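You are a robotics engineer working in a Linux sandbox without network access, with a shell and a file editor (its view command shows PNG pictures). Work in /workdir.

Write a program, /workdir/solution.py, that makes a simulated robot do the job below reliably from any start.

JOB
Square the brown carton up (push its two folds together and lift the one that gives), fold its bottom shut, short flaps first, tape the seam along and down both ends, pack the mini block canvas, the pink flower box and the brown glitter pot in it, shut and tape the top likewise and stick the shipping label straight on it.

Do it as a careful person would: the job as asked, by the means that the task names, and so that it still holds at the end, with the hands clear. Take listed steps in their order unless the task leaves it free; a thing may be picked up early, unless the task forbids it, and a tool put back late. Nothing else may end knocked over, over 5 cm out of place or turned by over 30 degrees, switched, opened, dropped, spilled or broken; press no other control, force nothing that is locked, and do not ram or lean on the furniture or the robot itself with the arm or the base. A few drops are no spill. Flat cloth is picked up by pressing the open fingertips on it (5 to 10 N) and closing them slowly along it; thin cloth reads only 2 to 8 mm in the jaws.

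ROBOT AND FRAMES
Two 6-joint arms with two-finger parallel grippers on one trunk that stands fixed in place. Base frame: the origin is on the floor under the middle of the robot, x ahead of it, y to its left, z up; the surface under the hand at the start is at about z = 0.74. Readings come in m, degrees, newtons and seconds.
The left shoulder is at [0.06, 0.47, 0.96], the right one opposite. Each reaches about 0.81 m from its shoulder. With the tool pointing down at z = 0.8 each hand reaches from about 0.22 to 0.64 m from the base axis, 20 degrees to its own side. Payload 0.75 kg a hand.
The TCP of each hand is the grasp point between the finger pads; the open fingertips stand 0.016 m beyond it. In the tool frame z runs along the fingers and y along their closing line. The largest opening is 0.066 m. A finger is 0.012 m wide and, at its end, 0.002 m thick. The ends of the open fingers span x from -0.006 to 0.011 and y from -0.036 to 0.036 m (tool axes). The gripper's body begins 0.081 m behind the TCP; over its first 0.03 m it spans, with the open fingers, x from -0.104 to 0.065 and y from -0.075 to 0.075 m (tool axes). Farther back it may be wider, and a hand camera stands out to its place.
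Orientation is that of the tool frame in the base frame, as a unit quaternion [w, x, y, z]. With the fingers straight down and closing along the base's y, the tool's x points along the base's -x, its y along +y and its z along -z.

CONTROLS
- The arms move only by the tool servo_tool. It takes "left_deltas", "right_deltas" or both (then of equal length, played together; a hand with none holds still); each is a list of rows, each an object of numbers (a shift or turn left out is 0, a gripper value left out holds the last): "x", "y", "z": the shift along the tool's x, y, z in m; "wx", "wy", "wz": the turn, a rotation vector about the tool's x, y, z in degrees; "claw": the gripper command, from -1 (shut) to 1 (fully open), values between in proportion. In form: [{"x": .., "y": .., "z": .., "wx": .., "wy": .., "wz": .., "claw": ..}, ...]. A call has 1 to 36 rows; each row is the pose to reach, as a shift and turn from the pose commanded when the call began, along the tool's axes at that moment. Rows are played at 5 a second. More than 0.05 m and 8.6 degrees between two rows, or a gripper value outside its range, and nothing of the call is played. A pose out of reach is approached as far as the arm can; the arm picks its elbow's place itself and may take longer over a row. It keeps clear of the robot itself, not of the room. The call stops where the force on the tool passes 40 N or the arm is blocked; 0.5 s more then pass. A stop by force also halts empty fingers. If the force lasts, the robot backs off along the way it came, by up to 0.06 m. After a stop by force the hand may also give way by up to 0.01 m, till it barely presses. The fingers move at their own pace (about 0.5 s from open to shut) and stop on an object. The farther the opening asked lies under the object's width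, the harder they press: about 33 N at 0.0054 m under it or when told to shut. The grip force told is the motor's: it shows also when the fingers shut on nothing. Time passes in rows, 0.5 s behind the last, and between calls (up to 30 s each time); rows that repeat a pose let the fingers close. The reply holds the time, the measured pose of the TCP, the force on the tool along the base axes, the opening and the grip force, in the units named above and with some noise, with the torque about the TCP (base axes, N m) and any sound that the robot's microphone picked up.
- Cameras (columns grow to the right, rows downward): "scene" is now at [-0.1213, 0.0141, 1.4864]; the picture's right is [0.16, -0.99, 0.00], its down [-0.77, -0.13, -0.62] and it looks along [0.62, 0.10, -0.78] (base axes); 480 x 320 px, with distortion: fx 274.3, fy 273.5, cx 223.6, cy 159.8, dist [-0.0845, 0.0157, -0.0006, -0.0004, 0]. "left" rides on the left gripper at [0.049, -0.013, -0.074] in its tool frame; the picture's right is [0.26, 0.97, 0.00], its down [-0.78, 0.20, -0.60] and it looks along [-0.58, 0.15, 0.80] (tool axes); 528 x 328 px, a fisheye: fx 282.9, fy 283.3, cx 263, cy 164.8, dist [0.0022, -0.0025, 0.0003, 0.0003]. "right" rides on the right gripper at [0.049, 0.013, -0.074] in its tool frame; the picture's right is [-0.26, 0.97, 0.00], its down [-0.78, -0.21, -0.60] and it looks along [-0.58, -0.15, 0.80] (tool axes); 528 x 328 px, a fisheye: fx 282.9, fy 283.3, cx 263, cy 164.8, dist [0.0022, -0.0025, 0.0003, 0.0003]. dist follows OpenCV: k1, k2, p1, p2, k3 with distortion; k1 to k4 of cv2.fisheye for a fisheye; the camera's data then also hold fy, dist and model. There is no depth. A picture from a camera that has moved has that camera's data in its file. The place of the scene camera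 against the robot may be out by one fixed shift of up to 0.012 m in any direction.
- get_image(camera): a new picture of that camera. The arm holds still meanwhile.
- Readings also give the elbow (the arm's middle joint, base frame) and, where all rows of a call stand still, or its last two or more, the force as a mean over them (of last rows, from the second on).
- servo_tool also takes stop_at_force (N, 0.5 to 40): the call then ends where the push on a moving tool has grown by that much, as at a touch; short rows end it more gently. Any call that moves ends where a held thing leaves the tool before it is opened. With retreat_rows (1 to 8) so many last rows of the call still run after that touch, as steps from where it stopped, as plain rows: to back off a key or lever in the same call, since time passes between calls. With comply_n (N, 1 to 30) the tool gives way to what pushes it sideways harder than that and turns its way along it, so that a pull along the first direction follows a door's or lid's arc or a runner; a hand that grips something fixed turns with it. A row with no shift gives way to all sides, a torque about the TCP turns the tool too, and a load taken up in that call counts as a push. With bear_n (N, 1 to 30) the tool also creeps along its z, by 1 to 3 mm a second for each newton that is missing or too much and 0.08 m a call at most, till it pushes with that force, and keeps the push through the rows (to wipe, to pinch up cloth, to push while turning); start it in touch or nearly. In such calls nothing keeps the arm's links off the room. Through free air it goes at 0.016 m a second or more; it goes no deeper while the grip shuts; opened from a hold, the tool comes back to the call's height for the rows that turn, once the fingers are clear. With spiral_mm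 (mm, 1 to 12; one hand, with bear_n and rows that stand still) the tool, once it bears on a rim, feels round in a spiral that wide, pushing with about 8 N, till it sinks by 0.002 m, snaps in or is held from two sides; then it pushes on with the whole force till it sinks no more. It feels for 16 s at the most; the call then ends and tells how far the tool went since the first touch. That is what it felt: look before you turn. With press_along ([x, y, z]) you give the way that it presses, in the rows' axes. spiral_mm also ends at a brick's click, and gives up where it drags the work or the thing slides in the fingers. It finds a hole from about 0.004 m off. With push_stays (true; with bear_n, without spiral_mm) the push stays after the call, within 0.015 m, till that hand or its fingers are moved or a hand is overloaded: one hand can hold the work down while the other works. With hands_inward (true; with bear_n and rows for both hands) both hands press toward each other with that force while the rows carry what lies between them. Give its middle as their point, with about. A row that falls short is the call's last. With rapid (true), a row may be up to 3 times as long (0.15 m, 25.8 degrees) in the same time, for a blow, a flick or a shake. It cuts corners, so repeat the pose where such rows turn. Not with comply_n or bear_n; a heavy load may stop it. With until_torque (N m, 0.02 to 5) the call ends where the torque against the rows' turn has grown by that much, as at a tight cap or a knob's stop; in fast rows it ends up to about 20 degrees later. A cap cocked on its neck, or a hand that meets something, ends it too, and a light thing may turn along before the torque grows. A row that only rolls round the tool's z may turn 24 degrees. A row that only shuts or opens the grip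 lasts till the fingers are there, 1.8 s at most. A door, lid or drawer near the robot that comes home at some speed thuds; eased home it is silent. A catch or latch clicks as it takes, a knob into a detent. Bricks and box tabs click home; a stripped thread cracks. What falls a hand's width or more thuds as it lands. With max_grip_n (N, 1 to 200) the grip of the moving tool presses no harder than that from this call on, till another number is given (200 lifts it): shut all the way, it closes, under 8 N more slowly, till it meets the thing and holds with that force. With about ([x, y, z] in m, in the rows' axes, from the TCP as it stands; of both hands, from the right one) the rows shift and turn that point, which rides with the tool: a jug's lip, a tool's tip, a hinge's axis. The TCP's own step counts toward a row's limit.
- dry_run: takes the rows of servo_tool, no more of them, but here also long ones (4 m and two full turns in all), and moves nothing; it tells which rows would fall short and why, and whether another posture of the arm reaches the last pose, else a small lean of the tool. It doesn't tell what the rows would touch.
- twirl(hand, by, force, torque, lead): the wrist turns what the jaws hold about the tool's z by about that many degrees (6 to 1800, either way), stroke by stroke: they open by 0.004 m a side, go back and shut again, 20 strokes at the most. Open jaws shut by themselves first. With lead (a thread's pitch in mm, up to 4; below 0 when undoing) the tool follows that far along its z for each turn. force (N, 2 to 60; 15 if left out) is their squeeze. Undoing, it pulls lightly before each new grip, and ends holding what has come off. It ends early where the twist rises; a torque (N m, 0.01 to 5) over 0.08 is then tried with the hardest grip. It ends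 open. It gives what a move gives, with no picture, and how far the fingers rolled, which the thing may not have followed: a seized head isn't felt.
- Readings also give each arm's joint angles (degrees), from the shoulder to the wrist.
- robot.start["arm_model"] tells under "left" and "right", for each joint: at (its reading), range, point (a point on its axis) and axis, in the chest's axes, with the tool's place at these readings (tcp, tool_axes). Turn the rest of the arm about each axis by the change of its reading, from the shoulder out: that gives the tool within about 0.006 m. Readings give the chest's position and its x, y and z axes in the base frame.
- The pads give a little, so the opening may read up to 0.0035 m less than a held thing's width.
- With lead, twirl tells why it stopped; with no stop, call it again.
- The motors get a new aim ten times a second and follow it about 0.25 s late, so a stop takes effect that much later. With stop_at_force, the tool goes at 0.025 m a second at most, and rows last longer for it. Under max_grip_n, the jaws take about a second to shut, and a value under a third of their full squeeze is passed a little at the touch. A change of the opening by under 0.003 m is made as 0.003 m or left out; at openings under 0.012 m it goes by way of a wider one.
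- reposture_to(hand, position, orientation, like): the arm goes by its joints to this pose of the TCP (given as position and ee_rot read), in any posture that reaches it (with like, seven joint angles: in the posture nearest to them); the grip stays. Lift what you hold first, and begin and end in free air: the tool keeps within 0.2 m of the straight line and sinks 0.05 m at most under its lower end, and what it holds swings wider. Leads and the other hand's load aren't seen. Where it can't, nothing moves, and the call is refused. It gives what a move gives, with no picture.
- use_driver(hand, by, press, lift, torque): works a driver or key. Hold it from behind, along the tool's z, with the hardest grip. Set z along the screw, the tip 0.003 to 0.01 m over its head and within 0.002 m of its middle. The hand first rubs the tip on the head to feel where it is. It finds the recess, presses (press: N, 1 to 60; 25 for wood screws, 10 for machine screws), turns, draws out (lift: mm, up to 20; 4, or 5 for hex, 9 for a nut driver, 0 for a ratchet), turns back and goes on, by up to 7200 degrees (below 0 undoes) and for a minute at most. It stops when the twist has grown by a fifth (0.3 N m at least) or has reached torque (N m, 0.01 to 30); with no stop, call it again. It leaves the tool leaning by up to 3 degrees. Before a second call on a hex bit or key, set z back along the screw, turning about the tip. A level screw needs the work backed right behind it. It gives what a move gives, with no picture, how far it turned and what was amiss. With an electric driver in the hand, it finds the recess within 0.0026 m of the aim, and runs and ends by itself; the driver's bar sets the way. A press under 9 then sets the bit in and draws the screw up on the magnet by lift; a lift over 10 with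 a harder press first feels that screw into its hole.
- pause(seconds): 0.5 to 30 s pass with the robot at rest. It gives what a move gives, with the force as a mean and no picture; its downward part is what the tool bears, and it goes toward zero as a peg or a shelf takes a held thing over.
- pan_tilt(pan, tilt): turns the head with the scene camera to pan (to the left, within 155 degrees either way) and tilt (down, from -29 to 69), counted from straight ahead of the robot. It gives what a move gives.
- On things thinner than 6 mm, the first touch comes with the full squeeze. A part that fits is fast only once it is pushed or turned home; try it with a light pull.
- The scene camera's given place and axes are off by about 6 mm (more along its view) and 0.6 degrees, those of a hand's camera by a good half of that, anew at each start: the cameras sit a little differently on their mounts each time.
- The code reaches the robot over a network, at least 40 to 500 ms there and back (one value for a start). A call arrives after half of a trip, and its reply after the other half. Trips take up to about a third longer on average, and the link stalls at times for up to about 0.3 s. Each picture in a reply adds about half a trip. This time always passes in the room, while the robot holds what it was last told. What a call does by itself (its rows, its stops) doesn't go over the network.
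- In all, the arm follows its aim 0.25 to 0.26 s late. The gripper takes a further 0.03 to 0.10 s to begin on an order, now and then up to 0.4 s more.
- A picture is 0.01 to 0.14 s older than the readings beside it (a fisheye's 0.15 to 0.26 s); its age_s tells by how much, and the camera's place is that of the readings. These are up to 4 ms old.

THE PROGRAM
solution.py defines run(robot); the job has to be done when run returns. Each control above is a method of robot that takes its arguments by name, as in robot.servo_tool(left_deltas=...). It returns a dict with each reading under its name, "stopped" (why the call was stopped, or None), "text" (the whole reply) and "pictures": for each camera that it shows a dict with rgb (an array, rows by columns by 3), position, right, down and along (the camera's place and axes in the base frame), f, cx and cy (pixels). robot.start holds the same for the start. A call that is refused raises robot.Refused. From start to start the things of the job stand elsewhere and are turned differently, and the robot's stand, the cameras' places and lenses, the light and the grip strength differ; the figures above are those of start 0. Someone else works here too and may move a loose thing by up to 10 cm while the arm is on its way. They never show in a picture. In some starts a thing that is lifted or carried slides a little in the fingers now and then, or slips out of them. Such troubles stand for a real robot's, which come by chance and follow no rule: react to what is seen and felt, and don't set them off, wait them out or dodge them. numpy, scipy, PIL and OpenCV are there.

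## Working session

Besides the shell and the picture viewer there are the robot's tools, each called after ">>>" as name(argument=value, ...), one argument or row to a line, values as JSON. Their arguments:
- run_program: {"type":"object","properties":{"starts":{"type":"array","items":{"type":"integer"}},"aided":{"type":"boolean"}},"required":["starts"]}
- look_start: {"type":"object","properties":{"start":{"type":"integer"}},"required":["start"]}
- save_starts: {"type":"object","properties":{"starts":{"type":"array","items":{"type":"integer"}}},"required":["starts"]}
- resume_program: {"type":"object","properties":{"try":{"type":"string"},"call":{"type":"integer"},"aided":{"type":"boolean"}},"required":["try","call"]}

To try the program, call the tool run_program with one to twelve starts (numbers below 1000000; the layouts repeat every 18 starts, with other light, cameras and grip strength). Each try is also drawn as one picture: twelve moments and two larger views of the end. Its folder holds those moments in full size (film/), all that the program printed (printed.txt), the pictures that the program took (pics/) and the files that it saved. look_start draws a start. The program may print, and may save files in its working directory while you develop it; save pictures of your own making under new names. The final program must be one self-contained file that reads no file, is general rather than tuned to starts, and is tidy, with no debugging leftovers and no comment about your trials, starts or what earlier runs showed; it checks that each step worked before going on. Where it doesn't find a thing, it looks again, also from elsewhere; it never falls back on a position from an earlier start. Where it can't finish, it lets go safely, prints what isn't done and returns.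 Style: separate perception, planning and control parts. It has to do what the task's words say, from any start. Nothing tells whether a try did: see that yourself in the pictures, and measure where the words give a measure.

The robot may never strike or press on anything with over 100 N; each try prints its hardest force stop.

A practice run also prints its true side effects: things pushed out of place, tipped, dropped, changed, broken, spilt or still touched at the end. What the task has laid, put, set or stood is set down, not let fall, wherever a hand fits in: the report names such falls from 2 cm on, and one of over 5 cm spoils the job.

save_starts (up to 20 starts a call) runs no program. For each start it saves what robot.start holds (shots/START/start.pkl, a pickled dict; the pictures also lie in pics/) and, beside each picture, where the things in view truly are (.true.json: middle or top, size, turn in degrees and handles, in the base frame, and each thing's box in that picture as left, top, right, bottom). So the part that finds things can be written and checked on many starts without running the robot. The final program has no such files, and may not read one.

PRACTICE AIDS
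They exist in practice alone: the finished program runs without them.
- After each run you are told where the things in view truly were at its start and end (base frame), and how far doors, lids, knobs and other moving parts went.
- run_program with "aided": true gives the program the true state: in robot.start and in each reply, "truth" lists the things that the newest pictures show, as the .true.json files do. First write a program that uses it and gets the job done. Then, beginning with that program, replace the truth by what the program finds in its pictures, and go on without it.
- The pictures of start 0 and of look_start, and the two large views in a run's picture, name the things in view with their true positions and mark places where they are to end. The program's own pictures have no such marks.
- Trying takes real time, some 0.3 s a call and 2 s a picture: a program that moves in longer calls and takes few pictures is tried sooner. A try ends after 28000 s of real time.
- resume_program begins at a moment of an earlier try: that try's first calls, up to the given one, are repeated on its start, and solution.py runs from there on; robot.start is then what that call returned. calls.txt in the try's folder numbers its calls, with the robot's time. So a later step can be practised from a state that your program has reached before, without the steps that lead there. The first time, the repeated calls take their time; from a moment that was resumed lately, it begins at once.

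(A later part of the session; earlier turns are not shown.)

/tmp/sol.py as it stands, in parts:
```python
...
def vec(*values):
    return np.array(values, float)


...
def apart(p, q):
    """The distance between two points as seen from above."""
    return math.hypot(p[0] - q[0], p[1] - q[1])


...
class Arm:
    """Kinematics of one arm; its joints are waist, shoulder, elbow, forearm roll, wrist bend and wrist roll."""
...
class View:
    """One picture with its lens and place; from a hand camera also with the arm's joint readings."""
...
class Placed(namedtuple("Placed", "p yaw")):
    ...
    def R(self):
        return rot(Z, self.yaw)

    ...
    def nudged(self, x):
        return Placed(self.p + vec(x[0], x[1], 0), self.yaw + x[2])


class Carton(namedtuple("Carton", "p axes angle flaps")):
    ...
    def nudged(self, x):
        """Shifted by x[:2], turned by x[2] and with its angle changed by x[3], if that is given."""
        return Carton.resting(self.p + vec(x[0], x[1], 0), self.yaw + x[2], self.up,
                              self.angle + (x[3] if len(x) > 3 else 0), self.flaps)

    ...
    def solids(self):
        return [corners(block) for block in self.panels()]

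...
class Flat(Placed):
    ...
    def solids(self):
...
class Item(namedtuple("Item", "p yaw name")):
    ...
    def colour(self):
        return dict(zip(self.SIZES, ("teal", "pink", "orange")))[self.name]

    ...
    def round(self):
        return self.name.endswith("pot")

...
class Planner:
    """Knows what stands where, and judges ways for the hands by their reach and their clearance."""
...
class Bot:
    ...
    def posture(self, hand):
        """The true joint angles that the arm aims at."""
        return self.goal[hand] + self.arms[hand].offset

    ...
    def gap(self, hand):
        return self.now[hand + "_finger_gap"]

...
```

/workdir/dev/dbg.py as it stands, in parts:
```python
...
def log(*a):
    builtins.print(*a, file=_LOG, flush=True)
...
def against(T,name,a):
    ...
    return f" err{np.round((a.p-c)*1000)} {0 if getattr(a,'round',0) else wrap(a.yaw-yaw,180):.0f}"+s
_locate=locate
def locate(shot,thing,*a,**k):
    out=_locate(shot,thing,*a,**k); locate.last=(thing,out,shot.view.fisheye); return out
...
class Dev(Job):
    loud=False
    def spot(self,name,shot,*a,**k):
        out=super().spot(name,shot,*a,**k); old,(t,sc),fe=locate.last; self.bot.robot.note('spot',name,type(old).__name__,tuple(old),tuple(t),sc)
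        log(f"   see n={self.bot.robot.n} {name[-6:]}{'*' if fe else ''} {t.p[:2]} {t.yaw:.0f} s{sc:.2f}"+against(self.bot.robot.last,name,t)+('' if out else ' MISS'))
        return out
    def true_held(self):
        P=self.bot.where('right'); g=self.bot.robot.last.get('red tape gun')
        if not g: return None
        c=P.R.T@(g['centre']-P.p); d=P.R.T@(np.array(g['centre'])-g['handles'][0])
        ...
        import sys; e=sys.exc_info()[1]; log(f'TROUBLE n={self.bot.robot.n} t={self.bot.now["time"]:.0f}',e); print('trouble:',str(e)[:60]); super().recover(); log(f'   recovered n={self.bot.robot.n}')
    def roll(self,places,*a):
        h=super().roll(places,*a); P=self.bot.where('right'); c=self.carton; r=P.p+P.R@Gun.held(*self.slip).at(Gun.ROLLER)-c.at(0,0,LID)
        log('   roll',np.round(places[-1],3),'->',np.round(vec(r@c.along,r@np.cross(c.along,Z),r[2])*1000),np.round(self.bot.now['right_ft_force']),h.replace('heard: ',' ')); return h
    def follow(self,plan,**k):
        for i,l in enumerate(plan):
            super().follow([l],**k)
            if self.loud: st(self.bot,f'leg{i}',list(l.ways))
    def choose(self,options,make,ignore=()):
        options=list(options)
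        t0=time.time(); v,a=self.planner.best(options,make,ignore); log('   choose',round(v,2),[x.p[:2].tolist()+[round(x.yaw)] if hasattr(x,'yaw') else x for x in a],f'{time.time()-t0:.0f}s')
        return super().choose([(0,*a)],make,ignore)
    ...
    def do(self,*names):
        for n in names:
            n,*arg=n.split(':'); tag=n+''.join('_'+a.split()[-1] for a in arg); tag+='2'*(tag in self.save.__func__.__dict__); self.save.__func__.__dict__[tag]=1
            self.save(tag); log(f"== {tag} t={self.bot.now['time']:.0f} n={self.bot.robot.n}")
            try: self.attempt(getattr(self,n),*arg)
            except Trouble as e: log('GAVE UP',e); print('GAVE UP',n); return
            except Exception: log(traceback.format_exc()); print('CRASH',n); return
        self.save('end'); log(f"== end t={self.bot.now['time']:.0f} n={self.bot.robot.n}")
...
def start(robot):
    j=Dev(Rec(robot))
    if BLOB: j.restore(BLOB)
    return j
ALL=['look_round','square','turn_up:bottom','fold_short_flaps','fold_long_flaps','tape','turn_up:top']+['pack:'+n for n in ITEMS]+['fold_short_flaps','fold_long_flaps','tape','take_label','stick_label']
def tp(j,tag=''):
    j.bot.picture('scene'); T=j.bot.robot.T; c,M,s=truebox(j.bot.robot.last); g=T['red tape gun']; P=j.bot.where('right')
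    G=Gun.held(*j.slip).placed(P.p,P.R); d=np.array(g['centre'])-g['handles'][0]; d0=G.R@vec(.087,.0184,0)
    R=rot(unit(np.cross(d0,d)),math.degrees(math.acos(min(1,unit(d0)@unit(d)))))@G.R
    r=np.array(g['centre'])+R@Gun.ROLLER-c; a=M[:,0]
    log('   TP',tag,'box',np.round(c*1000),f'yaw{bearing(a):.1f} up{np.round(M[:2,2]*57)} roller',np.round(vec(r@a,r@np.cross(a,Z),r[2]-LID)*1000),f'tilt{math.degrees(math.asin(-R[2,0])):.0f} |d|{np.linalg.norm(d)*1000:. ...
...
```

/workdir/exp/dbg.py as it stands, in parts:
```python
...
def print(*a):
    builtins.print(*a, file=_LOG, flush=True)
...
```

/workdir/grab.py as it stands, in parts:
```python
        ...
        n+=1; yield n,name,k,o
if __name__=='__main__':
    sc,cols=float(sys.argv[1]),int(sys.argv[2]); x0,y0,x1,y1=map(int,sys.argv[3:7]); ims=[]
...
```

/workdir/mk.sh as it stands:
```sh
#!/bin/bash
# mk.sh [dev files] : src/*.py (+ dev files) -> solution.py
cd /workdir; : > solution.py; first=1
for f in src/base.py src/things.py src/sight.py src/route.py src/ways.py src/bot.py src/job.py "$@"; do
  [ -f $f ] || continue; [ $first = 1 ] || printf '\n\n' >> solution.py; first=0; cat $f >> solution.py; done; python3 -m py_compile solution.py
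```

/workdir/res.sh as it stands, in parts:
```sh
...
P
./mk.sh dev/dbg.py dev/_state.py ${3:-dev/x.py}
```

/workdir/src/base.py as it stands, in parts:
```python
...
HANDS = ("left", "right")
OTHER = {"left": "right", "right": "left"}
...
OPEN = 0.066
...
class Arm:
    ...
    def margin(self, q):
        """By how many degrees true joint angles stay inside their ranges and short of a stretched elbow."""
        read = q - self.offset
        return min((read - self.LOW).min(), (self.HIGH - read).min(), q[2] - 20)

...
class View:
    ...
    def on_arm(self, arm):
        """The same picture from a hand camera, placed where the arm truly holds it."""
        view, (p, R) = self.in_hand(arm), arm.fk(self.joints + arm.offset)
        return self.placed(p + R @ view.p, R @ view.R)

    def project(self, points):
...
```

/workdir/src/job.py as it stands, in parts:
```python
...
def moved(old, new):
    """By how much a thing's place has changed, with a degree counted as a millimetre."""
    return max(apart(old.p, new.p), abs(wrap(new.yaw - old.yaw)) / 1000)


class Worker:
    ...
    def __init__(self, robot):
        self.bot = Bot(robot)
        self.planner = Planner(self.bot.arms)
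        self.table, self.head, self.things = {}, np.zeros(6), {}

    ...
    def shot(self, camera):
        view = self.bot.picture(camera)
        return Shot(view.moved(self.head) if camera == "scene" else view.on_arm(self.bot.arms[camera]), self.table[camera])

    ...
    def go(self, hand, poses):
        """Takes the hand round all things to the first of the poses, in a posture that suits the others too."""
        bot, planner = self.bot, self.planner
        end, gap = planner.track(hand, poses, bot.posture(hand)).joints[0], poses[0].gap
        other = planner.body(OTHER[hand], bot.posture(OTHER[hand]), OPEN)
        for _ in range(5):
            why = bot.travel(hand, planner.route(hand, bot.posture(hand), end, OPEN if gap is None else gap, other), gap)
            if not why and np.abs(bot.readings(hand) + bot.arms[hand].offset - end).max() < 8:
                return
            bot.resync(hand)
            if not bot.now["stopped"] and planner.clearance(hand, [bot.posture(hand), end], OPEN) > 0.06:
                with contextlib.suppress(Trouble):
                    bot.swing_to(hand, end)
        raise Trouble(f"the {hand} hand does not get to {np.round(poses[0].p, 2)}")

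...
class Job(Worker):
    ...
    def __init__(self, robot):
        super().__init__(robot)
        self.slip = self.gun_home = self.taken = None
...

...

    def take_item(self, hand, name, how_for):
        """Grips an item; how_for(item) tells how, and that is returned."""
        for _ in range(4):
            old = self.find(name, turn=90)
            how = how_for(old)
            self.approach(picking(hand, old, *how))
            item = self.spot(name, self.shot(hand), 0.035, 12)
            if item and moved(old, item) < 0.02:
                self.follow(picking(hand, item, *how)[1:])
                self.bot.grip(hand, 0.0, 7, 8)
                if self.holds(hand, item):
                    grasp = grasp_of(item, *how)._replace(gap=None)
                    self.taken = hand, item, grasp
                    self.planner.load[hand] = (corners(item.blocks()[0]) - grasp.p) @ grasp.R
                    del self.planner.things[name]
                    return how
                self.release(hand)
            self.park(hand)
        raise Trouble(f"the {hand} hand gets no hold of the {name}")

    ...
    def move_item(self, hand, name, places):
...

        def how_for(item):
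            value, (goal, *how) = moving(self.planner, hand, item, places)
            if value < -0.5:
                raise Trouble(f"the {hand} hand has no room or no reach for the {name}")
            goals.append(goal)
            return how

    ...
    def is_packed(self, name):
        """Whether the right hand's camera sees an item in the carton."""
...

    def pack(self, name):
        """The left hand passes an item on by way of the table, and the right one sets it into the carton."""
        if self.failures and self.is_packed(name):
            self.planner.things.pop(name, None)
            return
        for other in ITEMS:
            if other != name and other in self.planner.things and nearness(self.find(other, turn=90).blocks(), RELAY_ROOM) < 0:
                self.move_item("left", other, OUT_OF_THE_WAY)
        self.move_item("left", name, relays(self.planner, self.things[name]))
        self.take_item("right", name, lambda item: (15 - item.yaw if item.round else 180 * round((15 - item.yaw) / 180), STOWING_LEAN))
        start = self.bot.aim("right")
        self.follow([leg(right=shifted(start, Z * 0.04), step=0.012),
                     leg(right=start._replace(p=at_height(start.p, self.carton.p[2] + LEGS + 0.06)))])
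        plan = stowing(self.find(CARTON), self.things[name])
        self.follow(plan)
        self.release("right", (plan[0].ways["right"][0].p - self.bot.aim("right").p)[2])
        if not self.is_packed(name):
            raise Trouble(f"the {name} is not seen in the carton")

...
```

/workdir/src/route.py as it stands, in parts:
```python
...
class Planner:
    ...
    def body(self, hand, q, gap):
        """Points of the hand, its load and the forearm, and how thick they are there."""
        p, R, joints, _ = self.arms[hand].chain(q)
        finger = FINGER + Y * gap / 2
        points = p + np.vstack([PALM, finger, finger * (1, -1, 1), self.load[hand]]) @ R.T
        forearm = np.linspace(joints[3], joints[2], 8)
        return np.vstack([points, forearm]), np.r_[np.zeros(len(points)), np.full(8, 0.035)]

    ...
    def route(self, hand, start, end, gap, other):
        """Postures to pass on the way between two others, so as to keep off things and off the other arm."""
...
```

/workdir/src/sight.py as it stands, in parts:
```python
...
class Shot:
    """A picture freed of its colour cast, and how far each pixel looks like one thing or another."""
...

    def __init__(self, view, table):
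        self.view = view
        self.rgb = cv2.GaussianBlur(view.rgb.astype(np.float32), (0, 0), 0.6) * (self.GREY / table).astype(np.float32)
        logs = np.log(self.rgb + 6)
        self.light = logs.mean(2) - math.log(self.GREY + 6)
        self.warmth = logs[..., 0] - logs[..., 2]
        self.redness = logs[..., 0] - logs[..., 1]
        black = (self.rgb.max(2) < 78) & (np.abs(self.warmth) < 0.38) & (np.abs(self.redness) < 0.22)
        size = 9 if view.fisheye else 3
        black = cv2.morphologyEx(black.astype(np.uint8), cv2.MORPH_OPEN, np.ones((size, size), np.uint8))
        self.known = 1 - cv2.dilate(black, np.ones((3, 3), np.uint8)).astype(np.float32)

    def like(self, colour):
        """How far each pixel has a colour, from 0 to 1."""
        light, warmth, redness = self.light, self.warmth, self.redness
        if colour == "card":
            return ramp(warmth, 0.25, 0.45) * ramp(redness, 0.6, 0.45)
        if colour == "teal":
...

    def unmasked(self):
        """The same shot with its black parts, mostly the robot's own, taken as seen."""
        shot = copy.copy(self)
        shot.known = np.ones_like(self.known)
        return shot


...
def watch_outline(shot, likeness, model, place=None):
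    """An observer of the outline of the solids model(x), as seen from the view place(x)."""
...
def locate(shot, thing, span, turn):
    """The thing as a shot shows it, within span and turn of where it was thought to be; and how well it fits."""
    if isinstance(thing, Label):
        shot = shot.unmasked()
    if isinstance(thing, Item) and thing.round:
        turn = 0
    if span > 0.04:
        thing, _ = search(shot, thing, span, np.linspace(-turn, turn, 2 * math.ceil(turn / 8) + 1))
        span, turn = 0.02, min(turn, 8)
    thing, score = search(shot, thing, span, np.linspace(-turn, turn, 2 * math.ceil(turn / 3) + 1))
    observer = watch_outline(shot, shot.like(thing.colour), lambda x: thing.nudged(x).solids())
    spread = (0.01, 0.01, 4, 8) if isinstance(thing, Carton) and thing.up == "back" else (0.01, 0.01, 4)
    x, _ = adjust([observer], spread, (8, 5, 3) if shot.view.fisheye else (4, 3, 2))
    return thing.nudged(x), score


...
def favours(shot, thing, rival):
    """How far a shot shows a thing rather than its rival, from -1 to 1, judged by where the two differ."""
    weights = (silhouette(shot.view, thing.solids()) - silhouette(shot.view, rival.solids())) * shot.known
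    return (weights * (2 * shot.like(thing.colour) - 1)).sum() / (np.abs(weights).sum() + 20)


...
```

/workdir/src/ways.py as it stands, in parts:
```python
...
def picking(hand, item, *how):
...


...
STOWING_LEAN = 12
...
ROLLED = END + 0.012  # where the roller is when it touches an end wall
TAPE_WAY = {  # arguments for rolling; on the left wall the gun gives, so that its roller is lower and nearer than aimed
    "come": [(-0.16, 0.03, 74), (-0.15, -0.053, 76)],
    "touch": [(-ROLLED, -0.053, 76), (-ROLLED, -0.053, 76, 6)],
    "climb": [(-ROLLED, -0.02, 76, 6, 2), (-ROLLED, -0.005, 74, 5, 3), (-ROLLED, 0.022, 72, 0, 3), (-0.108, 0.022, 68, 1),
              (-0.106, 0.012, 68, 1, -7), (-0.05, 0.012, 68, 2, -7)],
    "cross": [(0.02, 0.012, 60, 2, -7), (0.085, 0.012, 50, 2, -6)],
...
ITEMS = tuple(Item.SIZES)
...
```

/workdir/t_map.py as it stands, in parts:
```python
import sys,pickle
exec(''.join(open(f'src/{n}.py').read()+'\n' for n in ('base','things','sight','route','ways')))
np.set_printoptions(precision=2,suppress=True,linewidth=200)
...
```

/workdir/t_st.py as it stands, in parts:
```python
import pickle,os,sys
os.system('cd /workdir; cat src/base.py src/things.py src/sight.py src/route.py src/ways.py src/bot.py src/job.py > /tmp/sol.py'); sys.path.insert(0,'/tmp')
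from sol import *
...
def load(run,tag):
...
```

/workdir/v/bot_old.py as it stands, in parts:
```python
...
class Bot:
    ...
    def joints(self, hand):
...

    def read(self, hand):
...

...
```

```bash
cd /workdir && awk '/== pack_canvas/,0' runs/104_start0/log.txt | cut -c1-150 | head -40; python3 - <<'E'
import pickle
f=open('runs/104_start0/rec.pkl','rb'); n=-1
while True:
    try: name,k,o=pickle.load(f)
    except Exception: break
    if name=='note': continue
    n+=1
    if n in (333,334): print(n,name,o['text'][:900])
E
cat src/base.py | sed -n 1,175p
```

```text
== pack_canvas t=611 n=308
   see n=309 er box [0.363 0.207] -50 s0.61 err[-1.  4.  0.] 1
   see n=310 er pot [0.494 0.041] 0 s0.75 err[-3.  4.  0.] 0
   see n=311 canvas [0.378 0.323] -19 s0.68 err[-1.  3.  0.] 1
   see n=313 canvas* [0.376 0.323] -20 s0.65 err[-3.  3.  0.] 0
   see n=323 canvas [0.332 0.016] -1 s0.63 err[-2.  4.  0.] -1
   see n=325 canvas* [0.329 0.015] -0 s0.61 err[-5.  3.  0.] -0
   see n=332 canvas [0.392 0.094] -0 s0.59 err[-2.  4.  0.] 1
TROUBLE n=342 t=671 the right hand does not get to [0.35 0.09 0.86]
   recovered n=343
   see n=344 carton [ 0.385 -0.183] 96 s0.86 err[-5.  6.  2.] -0 tilt0 bBf=90 bw=92 lw=88 rBf=96 rw=88
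   inside {'teal': 0, 'pink': 1, 'orange': 3}
   see n=348 er box [0.363 0.207] -51 s0.61 err[-1.  4.  0.] 0
   see n=349 er pot [0.494 0.041] 0 s0.75 err[-3.  4.  0.] 0
   see n=350 canvas [0.392 0.094] 0 s0.59 err[-2.  4.  0.] 1
   see n=352 canvas* [0.392 0.094] -1 s0.61 err[-2.  4.  0.] -0
   see n=362 canvas [0.335 0.018] -0 s0.63 err[-1.  5.  0.] -0
   see n=364 canvas* [0.331 0.016] -1 s0.62 err[-5.  3.  0.] -1
   see n=370 carton [ 0.369 -0.175] 91 s0.64 err[-21.  14.   2.] -6 tilt0 bw=92 fBf=90 lBf=95 lw=88 rBf=96 rw=88
   !! call 373 STOP stopped in row 6 (right hand): the force on the tool passed its limit at 44 N (the readings are from after the
TROUBLE n=373 t=727 a hand was stopped (stopped in row 6 (right hand): the force on the tool passed its limit at 44 N (the readings are from after the
   recovered n=379
GAVE UP a hand was stopped (stopped in row 6 (right hand): the force on the tool passed its limit at 44 N (the readings are from after the stop); the 
333 servo_tool time: 658.7
left_position: [0.2948, 0.2904, 1.0012]
left_ee_rot: [0.152, 0.177, 0.969, -0.079]
left_ft_force: [5.0, -5.9, 2.0]
left_mean force: [5.82, -5.24, 2.55]
left_ft_torque: [0.25, 0.22, 0.02]
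left_finger_gap: 0.0661
left_finger_force: 0.1
left_joint angles: [37.3, -23.2, 0.0, 126.7, 0.2, 56.9, 16.5]
left_elbow: [0.0091, 0.5091, 1.259]
right_position: [0.3286, 0.0542, 0.9348]
right_ee_rot: [0.095, -0.043, 0.995, 0.001]
right_ft_force: [11.4, 27.1, 2.6]
right_mean force: [11.22, 25.21, 2.25]
right_ft_torque: [-0.05, 0.13, 0.03]
right_finger_gap: 0.0657
right_finger_force: 0.0
right_joint angles: [66.1, 51.9, 0.0, 31.7, -9.7, 91.4, 60.5]
right_elbow: [0.1701, -0.22, 1.098]
right joints allow a turn about the tool's z of: [110.0, -230.0]
chest position: [0.0001, -0.0001, 0.9601]
chest axes: [[1.0, 0.0, 0.0], [0.0, 1.0, 0.0], [0.0, 0.0, 1.0]]
head pan, tilt: [-10.0, 48.1]
334 reposture_to time: 659.5
left_position: [0.2948, 0.2904, 1.0012]
left_ee_rot: [0.152, 0.177, 0.969, -0.079]
left_ft_force: [5.8, -5.1, 2.7]
left_ft_torque: [0.26, 0.22, -0.04]
left_finger_gap: 0.0661
left_finger_force: 0.1
left_joint angles: [37.3, -23.2, 0.0, 126.7, 0.2, 56.9, 16.5]
left_elbow: [0.0091, 0.5091, 1.259]
right_position: [0.3303, 0.0539, 0.944]
right_ee_rot: [0.096, -0.039, 0.995, 0.003]
right_ft_force: [-9.7, -19.8, -5.6]
right_ft_torque: [0.29, 0.01, 0.06]
right_finger_gap: 0.0657
right_finger_force: 0.0
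right_joint angles: [66.0, 52.3, 0.0, 29.4, -9.7, 93.1, 60.5]
right_elbow: [0.1709, -0.2201, 1.0968]
chest position: [0.0001, -0.0001, 0.9601]
chest axes: [[1.0, 0.0, 0.0], [0.0, 1.0, 0.0], [0.0, 0.0, 1.0]]
head pan, tilt: [-10.0, 48.1]
"""Erects a carton, tapes its bottom, packs three things, tapes its top and labels it."""
import contextlib
import copy
import itertools
import math
import re
from collections import namedtuple

import cv2
import numpy as np
from scipy.optimize import least_squares
from scipy.spatial.distance import cdist
from scipy.spatial.transform import Rotation

# ======================================================================================
# Geometry
# ======================================================================================

HANDS = ("left", "right")
OTHER = {"left": "right", "right": "left"}
SIDE = {"left": 1.0, "right": -1.0}
X, Y, Z = np.eye(3)
ZERO = np.zeros(3)
TABLE = 0.74
OPEN = 0.066

# A hand's place and axes, the gap between its fingers (None: as it is) and the force that it exerts.
Pose = namedtuple("Pose", "p R gap push", defaults=(None, ZERO))


class Trouble(Exception):
    """A step that cannot be done, or that did not work."""


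def vec(*values):
    return np.array(values, float)


def unit(v):
    v = np.asarray(v, float)
    return v / (np.linalg.norm(v, axis=-1, keepdims=True) + 1e-12)


def sin(deg):
    return math.sin(math.radians(deg))


def cos(deg):
    return math.cos(math.radians(deg))


def wrap(deg, period=360.0):
    return (deg + period / 2) % period - period / 2


def heading(deg):
    return vec(cos(deg), sin(deg), 0)


def bearing(v):
    return math.degrees(math.atan2(v[1], v[0]))


def at_height(p, z):
    return vec(p[0], p[1], z)


def apart(p, q):
    """The distance between two points as seen from above."""
    return math.hypot(p[0] - q[0], p[1] - q[1])


def from_rotvec(w):
    return cv2.Rodrigues(np.asarray(w, float))[0]


def rotvec(R):
    return Rotation.from_matrix(R).as_rotvec()


def rot(axis, deg):
    return from_rotvec(axis * (math.radians(deg) / math.sqrt(axis @ axis)))


def angle_between(A, B):
    return math.degrees(math.acos(np.clip(((A * B).sum() - 1) / 2, -1, 1)))


def tool(yaw, lean=0.0, roll=0.0):
    """Fingers leaning from straight down towards the heading yaw, rolled about themselves."""
    return rot(Z, yaw) @ rot(Y, -lean) @ np.diag([-1.0, 1.0, -1.0]) @ rot(Z, roll)


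def tip_at(p, R, tip, gap=None, push=ZERO):
    """The pose that brings a point of the hand (tool axes) to p."""
    return Pose(p - R @ vec(*tip), R, gap, push)


def shifted(pose, by):
    return pose._replace(p=pose.p + by, push=ZERO)


def pieces(a, b, step, turn):
    """Into how many steps the way between two poses has to be split."""
    return max(1, math.ceil(max(np.linalg.norm(b[0] - a[0]) / step, angle_between(a[1], b[1]) / turn) - 0.01))


def between(a, b, t):
    return a[0] + (b[0] - a[0]) * t, a[1] @ from_rotvec(rotvec(a[1].T @ b[1]) * t)


class Block(namedtuple("Block", "centre axes half")):
    """A box: its middle, its axes as columns and half of its size along them."""

    @classmethod
    def spanning(cls, low, high):
        low, high = vec(*low), vec(*high)
        return cls((low + high) / 2, np.eye(3), (high - low) / 2)

    def placed(self, p, R):
        return Block(p + R @ self.centre, R @ self.axes, self.half)

    def points(self, spacing=1.0):
        """Points all over its surface; its corners alone if the spacing is wide."""
        grid = np.array(list(itertools.product(*(np.linspace(-1, 1, math.ceil(2 * h / spacing) + 1) for h in self.half))))
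        return self.centre + grid[np.abs(grid).max(1) == 1] * self.half @ self.axes.T

    def distance(self, points):
        d = np.abs((points - self.centre) @ self.axes) - self.half
        return np.linalg.norm(np.maximum(d, 0), axis=-1) + np.minimum(d.max(-1), 0)


class Arm:
    """Kinematics of one arm; its joints are waist, shoulder, elbow, forearm roll, wrist bend and wrist roll."""
    UPPER, FORE, HAND = vec(0.05955, 0, 0.3), 0.3, 0.1998
    LOW = vec(-175, -104, 2, -175, -105, -175)
    HIGH = vec(175, 70, 178, 175, 126, 175)
    TOOL = np.array([[0, 0, 1.0], [0, 1, 0], [-1, 0, 0]])

    def __init__(self, hand, error=np.zeros(15)):
        """error: true joint angles less their readings, the shoulder's shift, and the camera's shift and turn."""
        self.hand, self.side = hand, SIDE[hand]
        self.shoulder = vec(0.06, 0.47 * self.side, 0.96) + error[6:9]
        self.offset, self.mount = error[:6], error[9:]

    def chain(self, q):
        """The tool's place and axes, and a point and an axis for each joint."""
        s = self.side
        R0 = rot(Z, -s * q[0])
        R1 = R0 @ rot(Y, q[1])
        elbow = self.shoulder + R1 @ self.UPPER
        R2 = R1 @ rot(Y, q[2] - 90)
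        wrist = elbow + R2[:, 0] * self.FORE
        R3 = R2 @ rot(X, -s * q[3])
        R4 = R3 @ rot(Y, q[4])
        R5 = R4 @ rot(X, -s * q[5])
        axes = [-s * Z, R0[:, 1], R0[:, 1], -s * R2[:, 0], R3[:, 1], -s * R4[:, 0]]
        points = [self.shoulder, self.shoulder, elbow, wrist, wrist, wrist]
        return wrist + R5[:, 0] * self.HAND, R5 @ self.TOOL, np.array(points), np.array(axes)

    def fk(self, q):
        return self.chain(q)[:2]

    def ik(self, p, R, near=None):
        """Joint angles for a pose; beyond its reach the elbow comes out as overstretched."""
        s = self.side
        w = p - R[:, 2] * self.HAND - self.shoulder
        r, d, a = math.hypot(w[0], w[1]), np.linalg.norm(w), np.linalg.norm(self.UPPER)
        crank = math.degrees(math.atan2(self.UPPER[0], self.UPPER[2]))
        c1 = (a * a + d * d - self.FORE ** 2) / (2 * a * d)
        c2 = (d * d - a * a - self.FORE ** 2) / (2 * a * self.FORE)
        q0 = -s * bearing(w)
        q1 = math.degrees(math.atan2(r, w[2]) - math.acos(min(c1, 1))) - crank
        q2 = math.degrees(math.acos(np.clip(c2, -1, 1))) + crank - 200 * max(0.0, c2 - 1)
        M = (rot(Z, -s * q0) @ rot(Y, q1 + q2 - 90)).T @ R @ self.TOOL.T
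```

```bash
cd /workdir && for r in 104_start3 104_start0 102_start1; do echo $r; grep -E "== tape|roll \[ ?0\.(1|0)|tape \[|gun slip" runs/$r/log.txt | sed 's/  */ /g; s/\. / /g; s/\.\]/]/g; s/0\.0/.0/g' | cut -c1-120 | grep -v "roll \[ .085" | awk '/== tape/{print;c=0;next} /gun slip/{g=$0;next} /roll \[ 0.136/{print g} {print}' | head -34; done; sed -n '/^class Gun/,/^class Label/p' src/things.py
```

```text
104_start3
== tape t=581 n=283
 gun slip [6 1 1] true lean 0 [-0 -3 -0]
 roll [ 0.136 -.014 30 ] -> [136 1 -16] [ 1 -20 -5] rip
 roll [ 0.126 -.052 26 -6 -1 .006] -> [114 2 -48] [-2 6 -1] rip, rip
 roll [ 0.126 -.046 38 -7 0 .008] -> [100 6 -38] [ 0 26 -4] 
 roll [ 0.126 -.044 44 -7 0 .008] -> [ 98 6 -37] [-0 18 -6] snap
 tape [71 64 64 63 62 63 63 63 63 63 63]
 tape [77 67 43 38 36 37 34 36 37 5 0 0]
 tape [84 80 67 51 49 49 50 48 1 0 1 -1]
== tape2 t=1217 n=568
 gun slip [7 1 1] true lean 1 [ 1 -2 1]
 roll [ 0.136 -.014 30 ] -> [135 -1 -14] [ -1 -23 -4] rip
 roll [ 0.126 -.052 26 -6 -1 .006] -> [108 3 -49] [-3 8 -2] 
 roll [ 0.126 -.046 38 -7 0 .008] -> [ 99 7 -39] [ 2 16 -10] snap
 tape [63 64 64 64 64 62 62 62 62 62 63]
 tape [23 24 22 2 0 -1 0 -1 27 26 27 26]
 tape [68 69 68 45 43 42 41 41 40 36 36 35]
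 gun slip [9 1 2] true lean 1 [ 5 -2 -0]
 roll [ 0.136 -.014 30 ] -> [136 -1 -15] [ 0 -23 -3] rip
 roll [ 0.126 -.052 26 -6 -1 .006] -> [111 3 -46] [-2 5 -0] rip
 roll [ 0.126 -.046 38 -7 0 .008] -> [100 6 -39] [ 2 26 -9] snap
 tape [64 65 63 64 64 63 62 64 62 63 64]
 tape [60 60 31 0 0 1 0 0 27 25 26 26]
 tape [68 66 51 42 42 43 41 43 39 36 35 35]
104_start0
== tape t=369 n=196
 gun slip [-7 -0 -1] true lean -0 [ 1 4 -4]
 roll [ 0.136 -.014 30 ] -> [135 -0 -12] [ 0 -18 -6] rip
 roll [ 0.126 -.052 26 -6 -1 .006] -> [124 2 -49] [-4 5 0] rip, rip
 roll [ 0.126 -.046 38 -7 0 .008] -> [115 4 -43] [-2 24 -6] 
 roll [ 0.126 -.044 44 -7 0 .008] -> [113 3 -39] [-1 25 -6] snap
 tape [69 64 64 63 63 63 62 62 63 63 62]
 tape [80 77 75 58 40 38 39 37 38 -1 -1 0]
 tape [84 81 61 64 65 63 59 61 46 -2 0 -1]
102_start1
== tape t=398 n=224
 roll [ 0.135 -.006 30 ] -> [135 0 -5] [ 0 -18 -5] rip
 roll [ 0.126 -.052 26 -6 -1 .006] -> [126 4 -14] [-6 16 13] 
 roll [ 0.126 -.046 38 -7 0 .008] -> [108 6 -39] [-1 18 -8] rip
 roll [ 0.126 -.044 44 -7 0 .008] -> [106 6 -38] [-1 20 -6] snap
 tape [68 65 67 66 66 66 65 66 66 67 67]
 tape [82 76 66 42 39 36 34 37 34 6 0 -2]
 tape [80 78 58 50 48 52 52 48 1 -1 -1 -1]
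== tape2 t=925 n=497
 roll [ 0.135 -.006 30 ] -> [135 -1 -5] [ -1 -18 -2] rip
 roll [ 0.126 -.052 26 -6 -1 .006] -> [ 93 8 -18] [-1 -0 8] rip
 roll [ 0.126 -.046 38 -7 0 .008] -> [ 87 9 -18] [ 1 18 -3] rip
 roll [ 0.126 -.044 44 -7 0 .008] -> [ 83 10 -16] [ 3 17 -2] 
 roll [ 0.126 -.04 49 -7 0 .008] -> [ 79 12 -14] [ 2 16 -1] 
 roll [ 0.126 -.034 53 -7 0 .008] -> [ 78 13 -13] [ 3 14 -2] rip
 tape [64 65 67 67 66 65 66 66 65 65 64]
 tape [23 24 19 0 -1 1 0 0 28 28 28 25]
 tape [71 70 49 41 39 39 41 40 34 33 32 30]
 roll [ 0.135 -.006 30 ] -> [135 -1 -5] [ -1 -16 -2] rip
 roll [ 0.126 -.052 26 -6 -1 .006] -> [ 93 8 -17] [-1 3 8] rip
 roll [ 0.126 -.046 38 -7 0 .008] -> [ 86 8 -18] [ 0 10 -3] rip
 roll [ 0.126 -.044 44 -7 0 .008] -> [ 82 10 -16] [ 2 17 -2] 
 roll [ 0.126 -.04 49 -7 0 .008] -> [ 77 11 -15] [ 2 16 -2] rip
 roll [ 0.126 -.034 53 -7 0 .008] -> [ 76 11 -13] [ 3 15 -2] 
 tape [62 65 65 66 67 66 65 66 66 65 64]
 tape [24 24 2 0 0 0 -1 -1 27 28 27 23]
 tape [68 71 42 42 41 41 40 37 36 32 33 30]
class Gun(namedtuple("Gun", "p R")):
    """The tape gun by its middle. Its x axis runs from the handle to the roller; z is up when it lies on the table."""
    LYING = TABLE + 0.029
    HANDLE = Block.spanning((-0.151, -0.029, -0.0145), (-0.023, -0.0078, 0.0135))
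    HUB, ROLL = disc(vec(0.0365, 0.008, 0.0245), 0.038), cylinder(0.036, 0.007, 0.053, -0.025, 0.025)
    ROLLER, GRIP, CENTRE = vec(0.14, -0.051, 0), vec(-0.04, -0.0184, -0.0085), vec(0.03, -0.005, 0)
    BLOCKS = (HANDLE, Block.spanning((-0.017, -0.025, -0.029), (0.089, 0.039, 0.026)),
              Block.spanning((0.004, -0.046, -0.029), (0.068, 0.06, 0.026)),
              Block.spanning((0.07, -0.064, -0.029), (0.153, -0.015, 0.026)))
    WEIGHT = 4.0
    LEAN = 35  # of the fingers on its handle, so that the handle's tail rests against the hand's camera
    colour = "red"

    @classmethod
    def lying(cls, p, yaw):
        return cls(at_height(p, cls.LYING), rot(Z, yaw))

    @property
    def yaw(self):
        return bearing(self.R[:, 0])

    def at(self, points):
        return self.p + points @ self.R.T

    def nudged(self, x):
        return Gun(self.p + vec(x[0], x[1], 0), rot(Z, x[2]) @ self.R)

    @classmethod
    def held(cls, slide=0.0, droop=0.0, turn=0.0):
        """In the frame of the hand that holds it, after it has slid forwards, sunk with its nose and turned."""
        R = tool(0, cls.LEAN + droop).T @ rot(Z, turn)
        return cls(R @ (X * slide - cls.GRIP), R)

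    def placed(self, p, R):
        return Gun(p + R @ self.p, R @ self.R)

    def solids(self):
        """Its red parts."""
        return [self.at(corners(self.HANDLE)), self.at(self.HUB)]

    def blocks(self):
        return [block.placed(self.p, self.R) for block in self.BLOCKS]


class Label(Placed):
```

```bash
cd /workdir && python3 - <<'E'
import re
def sub(path, a, b, n=1):
    s=open(path).read(); assert s.count(a)>=1,(path,a); open(path,'w').write(s.replace(a,b) if n==0 else s.replace(a,b,n))
sub('src/sight.py','''    def __init__(self, view, table):
        self.view = view
''','''    def __init__(self, view, table, arms=()):
        """arms: points of the robot that may hide things, and how thick it is there."""
        self.view = view
''')
sub('src/sight.py','''        self.known = 1 - cv2.dilate(black, np.ones((3, 3), np.uint8)).astype(np.float32)
''','''        self.known = 1 - cv2.dilate(black, np.ones((3, 3), np.uint8)).astype(np.float32)
        self.behind_arms = np.zeros_like(black)
        for points, thick in arms:
            depths = (points - view.p) @ view.R[:, 2]
            for uv, radius in zip(view.project(points), view.f[0] * (thick + 0.02) / np.maximum(depths, 0.1)):
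                cv2.circle(self.behind_arms, np.clip(uv, -1e4, 1e4).round().astype(int).tolist(), round(radius), 1, -1)
''')
sub('src/sight.py','''    def unmasked(self):''','''    def masked(self, colour):
        """The same shot with nothing taken as seen round the arms, except for a colour."""
        shot = copy.copy(self)
        shot.known = self.known * np.maximum(1 - self.behind_arms, self.like(colour) > 0.5)
        return shot

    def unmasked(self):''')
sub('src/sight.py','''    if isinstance(thing, Label):
        shot = shot.unmasked()
''','''    shot = shot.unmasked() if isinstance(thing, Label) else shot.masked(thing.colour)
''')
sub('src/sight.py','''rival.solids())) * shot.known
''','''rival.solids())) * shot.masked(thing.colour).known
''')
sub('src/route.py','''        """Points of the hand, its load and the forearm, and how thick they are there."""''','''        """Points of the hand, its load and the arm, and how thick they are there."""''')
sub('src/route.py','''        forearm = np.linspace(joints[3], joints[2], 8)
        return np.vstack([points, forearm]), np.r_[np.zeros(len(points)), np.full(8, 0.035)]''','''        links = np.vstack([np.linspace(joints[3], joints[2], 8), np.linspace(joints[2], joints[1], 8)[1:5]])
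        return np.vstack([points, links]), np.r_[np.zeros(len(points)), np.full(len(links), 0.035)]''')
sub('src/job.py','''        return Shot(view.moved(self.head) if camera == "scene" else view.on_arm(self.bot.arms[camera]), self.table[camera])''','''        if camera in HANDS:
            return Shot(view.on_arm(self.bot.arms[camera]), self.table[camera])
        arms = [self.planner.body(hand, self.bot.posture(hand), self.bot.gap(hand)) for hand in HANDS]
        return Shot(view.moved(self.head), self.table[camera], arms)''')
sub('src/job.py','''        other = planner.body(OTHER[hand], bot.posture(OTHER[hand]), OPEN)
        for _ in range(5):''','''        other = planner.body(OTHER[hand], bot.posture(OTHER[hand]), OPEN)
        for _ in range(5 if bot.arms[hand].margin(end) > -2 else 0):''')
E
cat t_rec.py; sed -n 175,263p src/base.py | grep -n "def \|class "; grep -n "favours" src/*.py
```

```text
"""spots(run): (n, shot, found thing, truth dict) for each 'spot' note of a run"""
import pickle,glob,os,sys
from solution import *
import solution as S
def state(run):
    fs=sorted(glob.glob(f'runs/{run}/state_*.pkl'),key=os.path.getmtime)
    for f in fs:
        if not os.path.getsize(f): continue
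        d=pickle.load(open(f,'rb'))
        if 'left' in d['vars']['table']: return d
def spots(run):
    st=state(run); f=open(f'runs/{run}/rec.pkl','rb'); n=0
    if not st: return
    now={}
    while True:
        try: name,k,o=pickle.load(f)
        except Exception: return
        if name=='note':
            if o[0]=='spot' and cam=='scene': yield n,Shot(View(pic).moved(st['vars']['head']),st['vars']['table']['scene']),getattr(S,o[2])(*o[4]),T
            continue
        n+=name!='start'
        if name=='get_image': cam=k['camera']; pic=o['pictures'][cam]; T={t['name']:t for t in o.get('truth') or []}
13:    def flipped(q):
17:    def margin(self, q):
22:    def weight(self, q):
30:class View:
33:    def __init__(self, picture, joints=None):
44:    def placed(self, p, R):
49:    def moved(self, x):
53:    def in_hand(self, arm):
58:    def on_arm(self, arm):
63:    def project(self, points):
80:    def rays(self, uv):
87:    def on_level(self, uv, z):
src/job.py:68:        return favours(self.shot("scene"), thing, rival)
src/sight.py:245:def favours(shot, thing, rival):
src/sight.py:267:        if favours(shot, gun(rival), gun(slip)) > 0.35:
```

```bash
cd /workdir && python3 - <<'E'
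def sub(path, a, b, n=1):
    s=open(path).read(); assert s.count(a)>=1,(path,a); open(path,'w').write(s.replace(a,b) if n==0 else s.replace(a,b,n))
sub('src/sight.py','''rival.solids())) * shot.masked(thing.colour).known
''','''rival.solids())) * shot.known
''')
sub('src/job.py','favours(self.shot("scene"), thing, rival)','favours(self.shot("scene").masked(thing.colour), thing, rival)')
E
cat > ed.py <<'E'
def sub(path, a, b, n=1):
    s=open(path).read(); assert s.count(a)>=1,(path,a); open(path,'w').write(s.replace(a,b) if n==0 else s.replace(a,b,n))
E
cat > t_mask.py <<'E'
"""re-runs every scene 'spot' of runs offline with the present code"""
import pickle,glob,os,sys,subprocess
src=''.join(open(f'src/{n}.py').read()+'\n' for n in 'base things sight route ways bot job'.split())
exec(src); d=open('dev/dbg.py').read(); exec(d[d.index('LOCAL='):d.index('_locate=')])
np.set_printoptions(precision=3,suppress=True)
def spots(run):
    st=pickle.load(open(f'runs/{run}/state_square.pkl','rb')); f=open(f'runs/{run}/rec.pkl','rb'); n=0; now={}
    pl=Planner({h:Arm(h,e) for h,e in st['arms'].items()})
    while True:
        try: name,k,o=pickle.load(f)
        except Exception: return
        if name=='note':
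            if o[0]=='spot' and cam=='scene' and n>st['n']:
                arms=[pl.body(h,vec(*now[h+'_joint angles'])[[0,1,3,4,5,6]]+pl.arms[h].offset,now[h+'_finger_gap']) for h in HANDS]
                yield n,o[1],Shot(View(pic).moved(st['vars']['head']),st['vars']['table']['scene'],arms),globals()[o[2]](*o[3]),globals()[o[2]](*o[4]),o[5],T
            continue
        n+=name!='start'; now.update(o)
        if name=='get_image': cam=k['camera']; pic=o['pictures'][cam]; T={t['name']:t for t in o.get('truth') or []}
if __name__=='__main__':
  for run in sys.argv[1:]:
    c=0
    for n,name,sh,old,was,sc,T in spots(run):
        t,s=locate(sh,old,.12,90 if name in ITEMS else 24); c+=1
        if moved(t,was)>.003 and not(name in ITEMS and apart(t.p,was.p)<.003) or abs(s-sc)>.08: print(run,n,name[-6:],f'{sc:.2f}',against(T,name,was)[:26],'->',f'{s:.2f}',against(T,name,t)[:26])
    print(run,c)
E
python3 t_mask.py 104_start0 104_start3 102_start1
```

```text
104_start0 370 carton 0.64  err[-21.  14.   2.] -6 ti -> 0.58  err[-29.  18.   2.] -8 ti
104_start0 61
104_start3 419 carton 0.61  err[-20.   9.   2.] -9 ti -> 0.55  err[-17.   7.   2.] -7 ti
104_start3 482 carton 0.68  err[-2. -2.  2.] -1 tilt0 -> 0.58  err[-0. -4.  2.] -1 tilt0
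104_start3 120
102_start1 106
```

```bash
cd /workdir && cat > t_m2.py <<'E'
from t_mask import *
ims=[]
for run,N in (('104_start0',370),('104_start3',419)):
  for n,name,sh,old,was,sc,T in spots(run):
    if n==N:
        im=sh.view.rgb.copy(); m=sh.masked('card').known
        a=cv2.resize(im,None,fx=3,fy=3,interpolation=cv2.INTER_CUBIC)
        b=cv2.resize((np.dstack([(2*sh.like('card')-1)*m]*3)*120+128).astype(np.uint8),None,fx=3,fy=3,interpolation=cv2.INTER_NEAREST)
        for s in old.solids():
            for x in (a,b): cv2.polylines(x,[cv2.convexHull(np.round(sh.view.project(s)*3+1).astype(np.int32))],True,(0,255,0))
        ims.append(np.hstack([a[240:660,480:900],b[240:660,480:900]])); print(old); break
cv2.imwrite('v/a.png',np.vstack(ims)[...,::-1])
E
python3 t_m2.py
```

```text
Carton(p=array([ 0.385, -0.183,  0.799]), axes=array([[-0.112, -0.994,  0.   ],
       [ 0.994, -0.112,  0.   ],
       [ 0.   ,  0.   ,  1.   ]]), angle=90, flaps={(1, 'short'): (0, 0), (1, 'long'): (0, 0), (-1, 'short'): (96, 96), (-1, 'long'): (90, 90)})
Carton(p=array([ 0.385, -0.184,  0.799]), axes=array([[-0.124, -0.992,  0.   ],
       [ 0.992, -0.124,  0.   ],
       [ 0.   ,  0.   ,  1.   ]]), angle=90, flaps={(1, 'short'): (0, 0), (1, 'long'): (0, 0), (-1, 'short'): (96, 96), (-1, 'long'): (90, 90)})
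```

View /workdir/v/a.png

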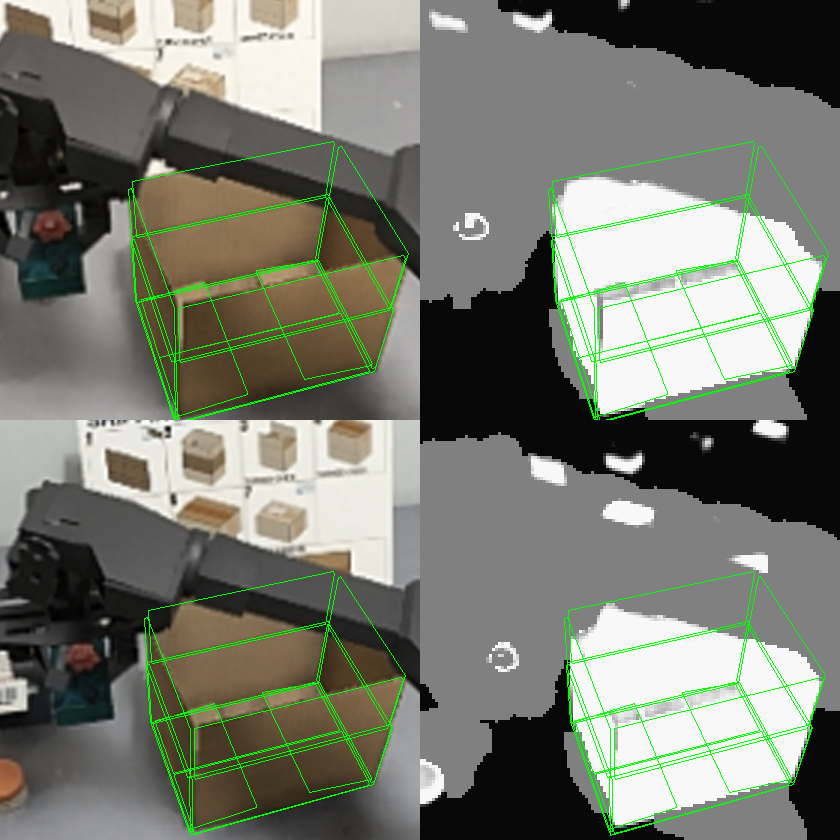

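```bash
cd /workdir && python3 - <<'E'
from ed import sub
sub('src/sight.py','''        shot.known = self.known * np.maximum(1 - self.behind_arms, self.like(colour) > 0.5)
        return shot
''','''        if colour == "card" and self.behind_arms.any():
            shot.known = np.maximum(self.known, 1 - cv2.dilate(self.behind_arms, np.ones((15, 15), np.uint8)))
        shot.known = shot.known * np.maximum(1 - self.behind_arms, self.like(colour) > 0.5)
        return shot
''')
sub('src/sight.py','''        """The same shot with nothing taken as seen round the arms, except for a colour."""''','''        """The same shot with nothing taken as seen round the arms, except for a colour; and the carton's shadow as seen."""''')
sub('src/sight.py','''        turn = 0
    if span > 0.04:''','''        turn = 0
    expected = thing
    if span > 0.04:''')
sub('src/sight.py','''    observer = watch_outline(shot, shot.like(thing.colour), lambda x: thing.nudged(x).solids())''','''    if thing.colour == "card" and favours(shot, thing, expected) < 0.1:
        thing = expected
    observer = watch_outline(shot, shot.like(thing.colour), lambda x: thing.nudged(x).solids())''')
E
python3 t_mask.py 104_start0 104_start3 102_start1
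```

```text
104_start0 370 carton 0.64  err[-21.  14.   2.] -6 ti -> 0.62  err[-6.  6.  2.] 0 tilt0 
104_start0 61
104_start3 419 carton 0.61  err[-20.   9.   2.] -9 ti -> 0.61  err[-1. -2.  2.] -1 tilt0
104_start3 451 carton 0.64  err[-4. -1.  2.] -1 tilt0 -> 0.66  err[-1. -3.  2.] -0 tilt0
104_start3 120
102_start1 307 carton 0.75  err[3. 3. 0.] -1 tilt1 bB -> 0.73  err[4. 2. 0.] 2 tilt1 bBf
102_start1 106
```

```bash
cd /workdir && python3 - <<'E'
from ed import sub
sub('src/job.py','''        if self.failures and self.is_packed(name):''','''        def how_for(item):
            turn = 15 - item.yaw if item.round else 180 * round((15 - item.yaw) / 180)
            return self.choose([(0, turn, STOWING_LEAN)], lambda *how: picking("right", item, *how), ITEMS)

        if self.failures and self.is_packed(name):''')
sub('src/job.py','''lambda item: (15 - item.yaw if item.round else 180 * round((15 - item.yaw) / 180), STOWING_LEAN))''','how_for)')
sub('dev/dbg.py','''    def roll(self,places,*a):
''','''    def roll(self,places,*a):
        if places is TAPE_WAY['descend'] and self.probe:
            tp(self,'round'); h=''
            for P in (places[:1],places[1:3],[(ROLLED,-.032)+places[3][2:]],places[3:]): h+=self.roll(P); tp(self)
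            return h
''')
sub('dev/dbg.py','    loud=False','    loud=False; probe=False')
E
cat > dev/x.py <<'E'
TRIES=3
_is=Dev.is_taped
Dev.is_taped=lambda j: log('   is_taped',_is(j)) or True
def run(robot):
    j=start(robot); j.probe=True; j.do(*ALL)
E
./mk.sh dev/dbg.py dev/x.py
```

```text
(no output)
```

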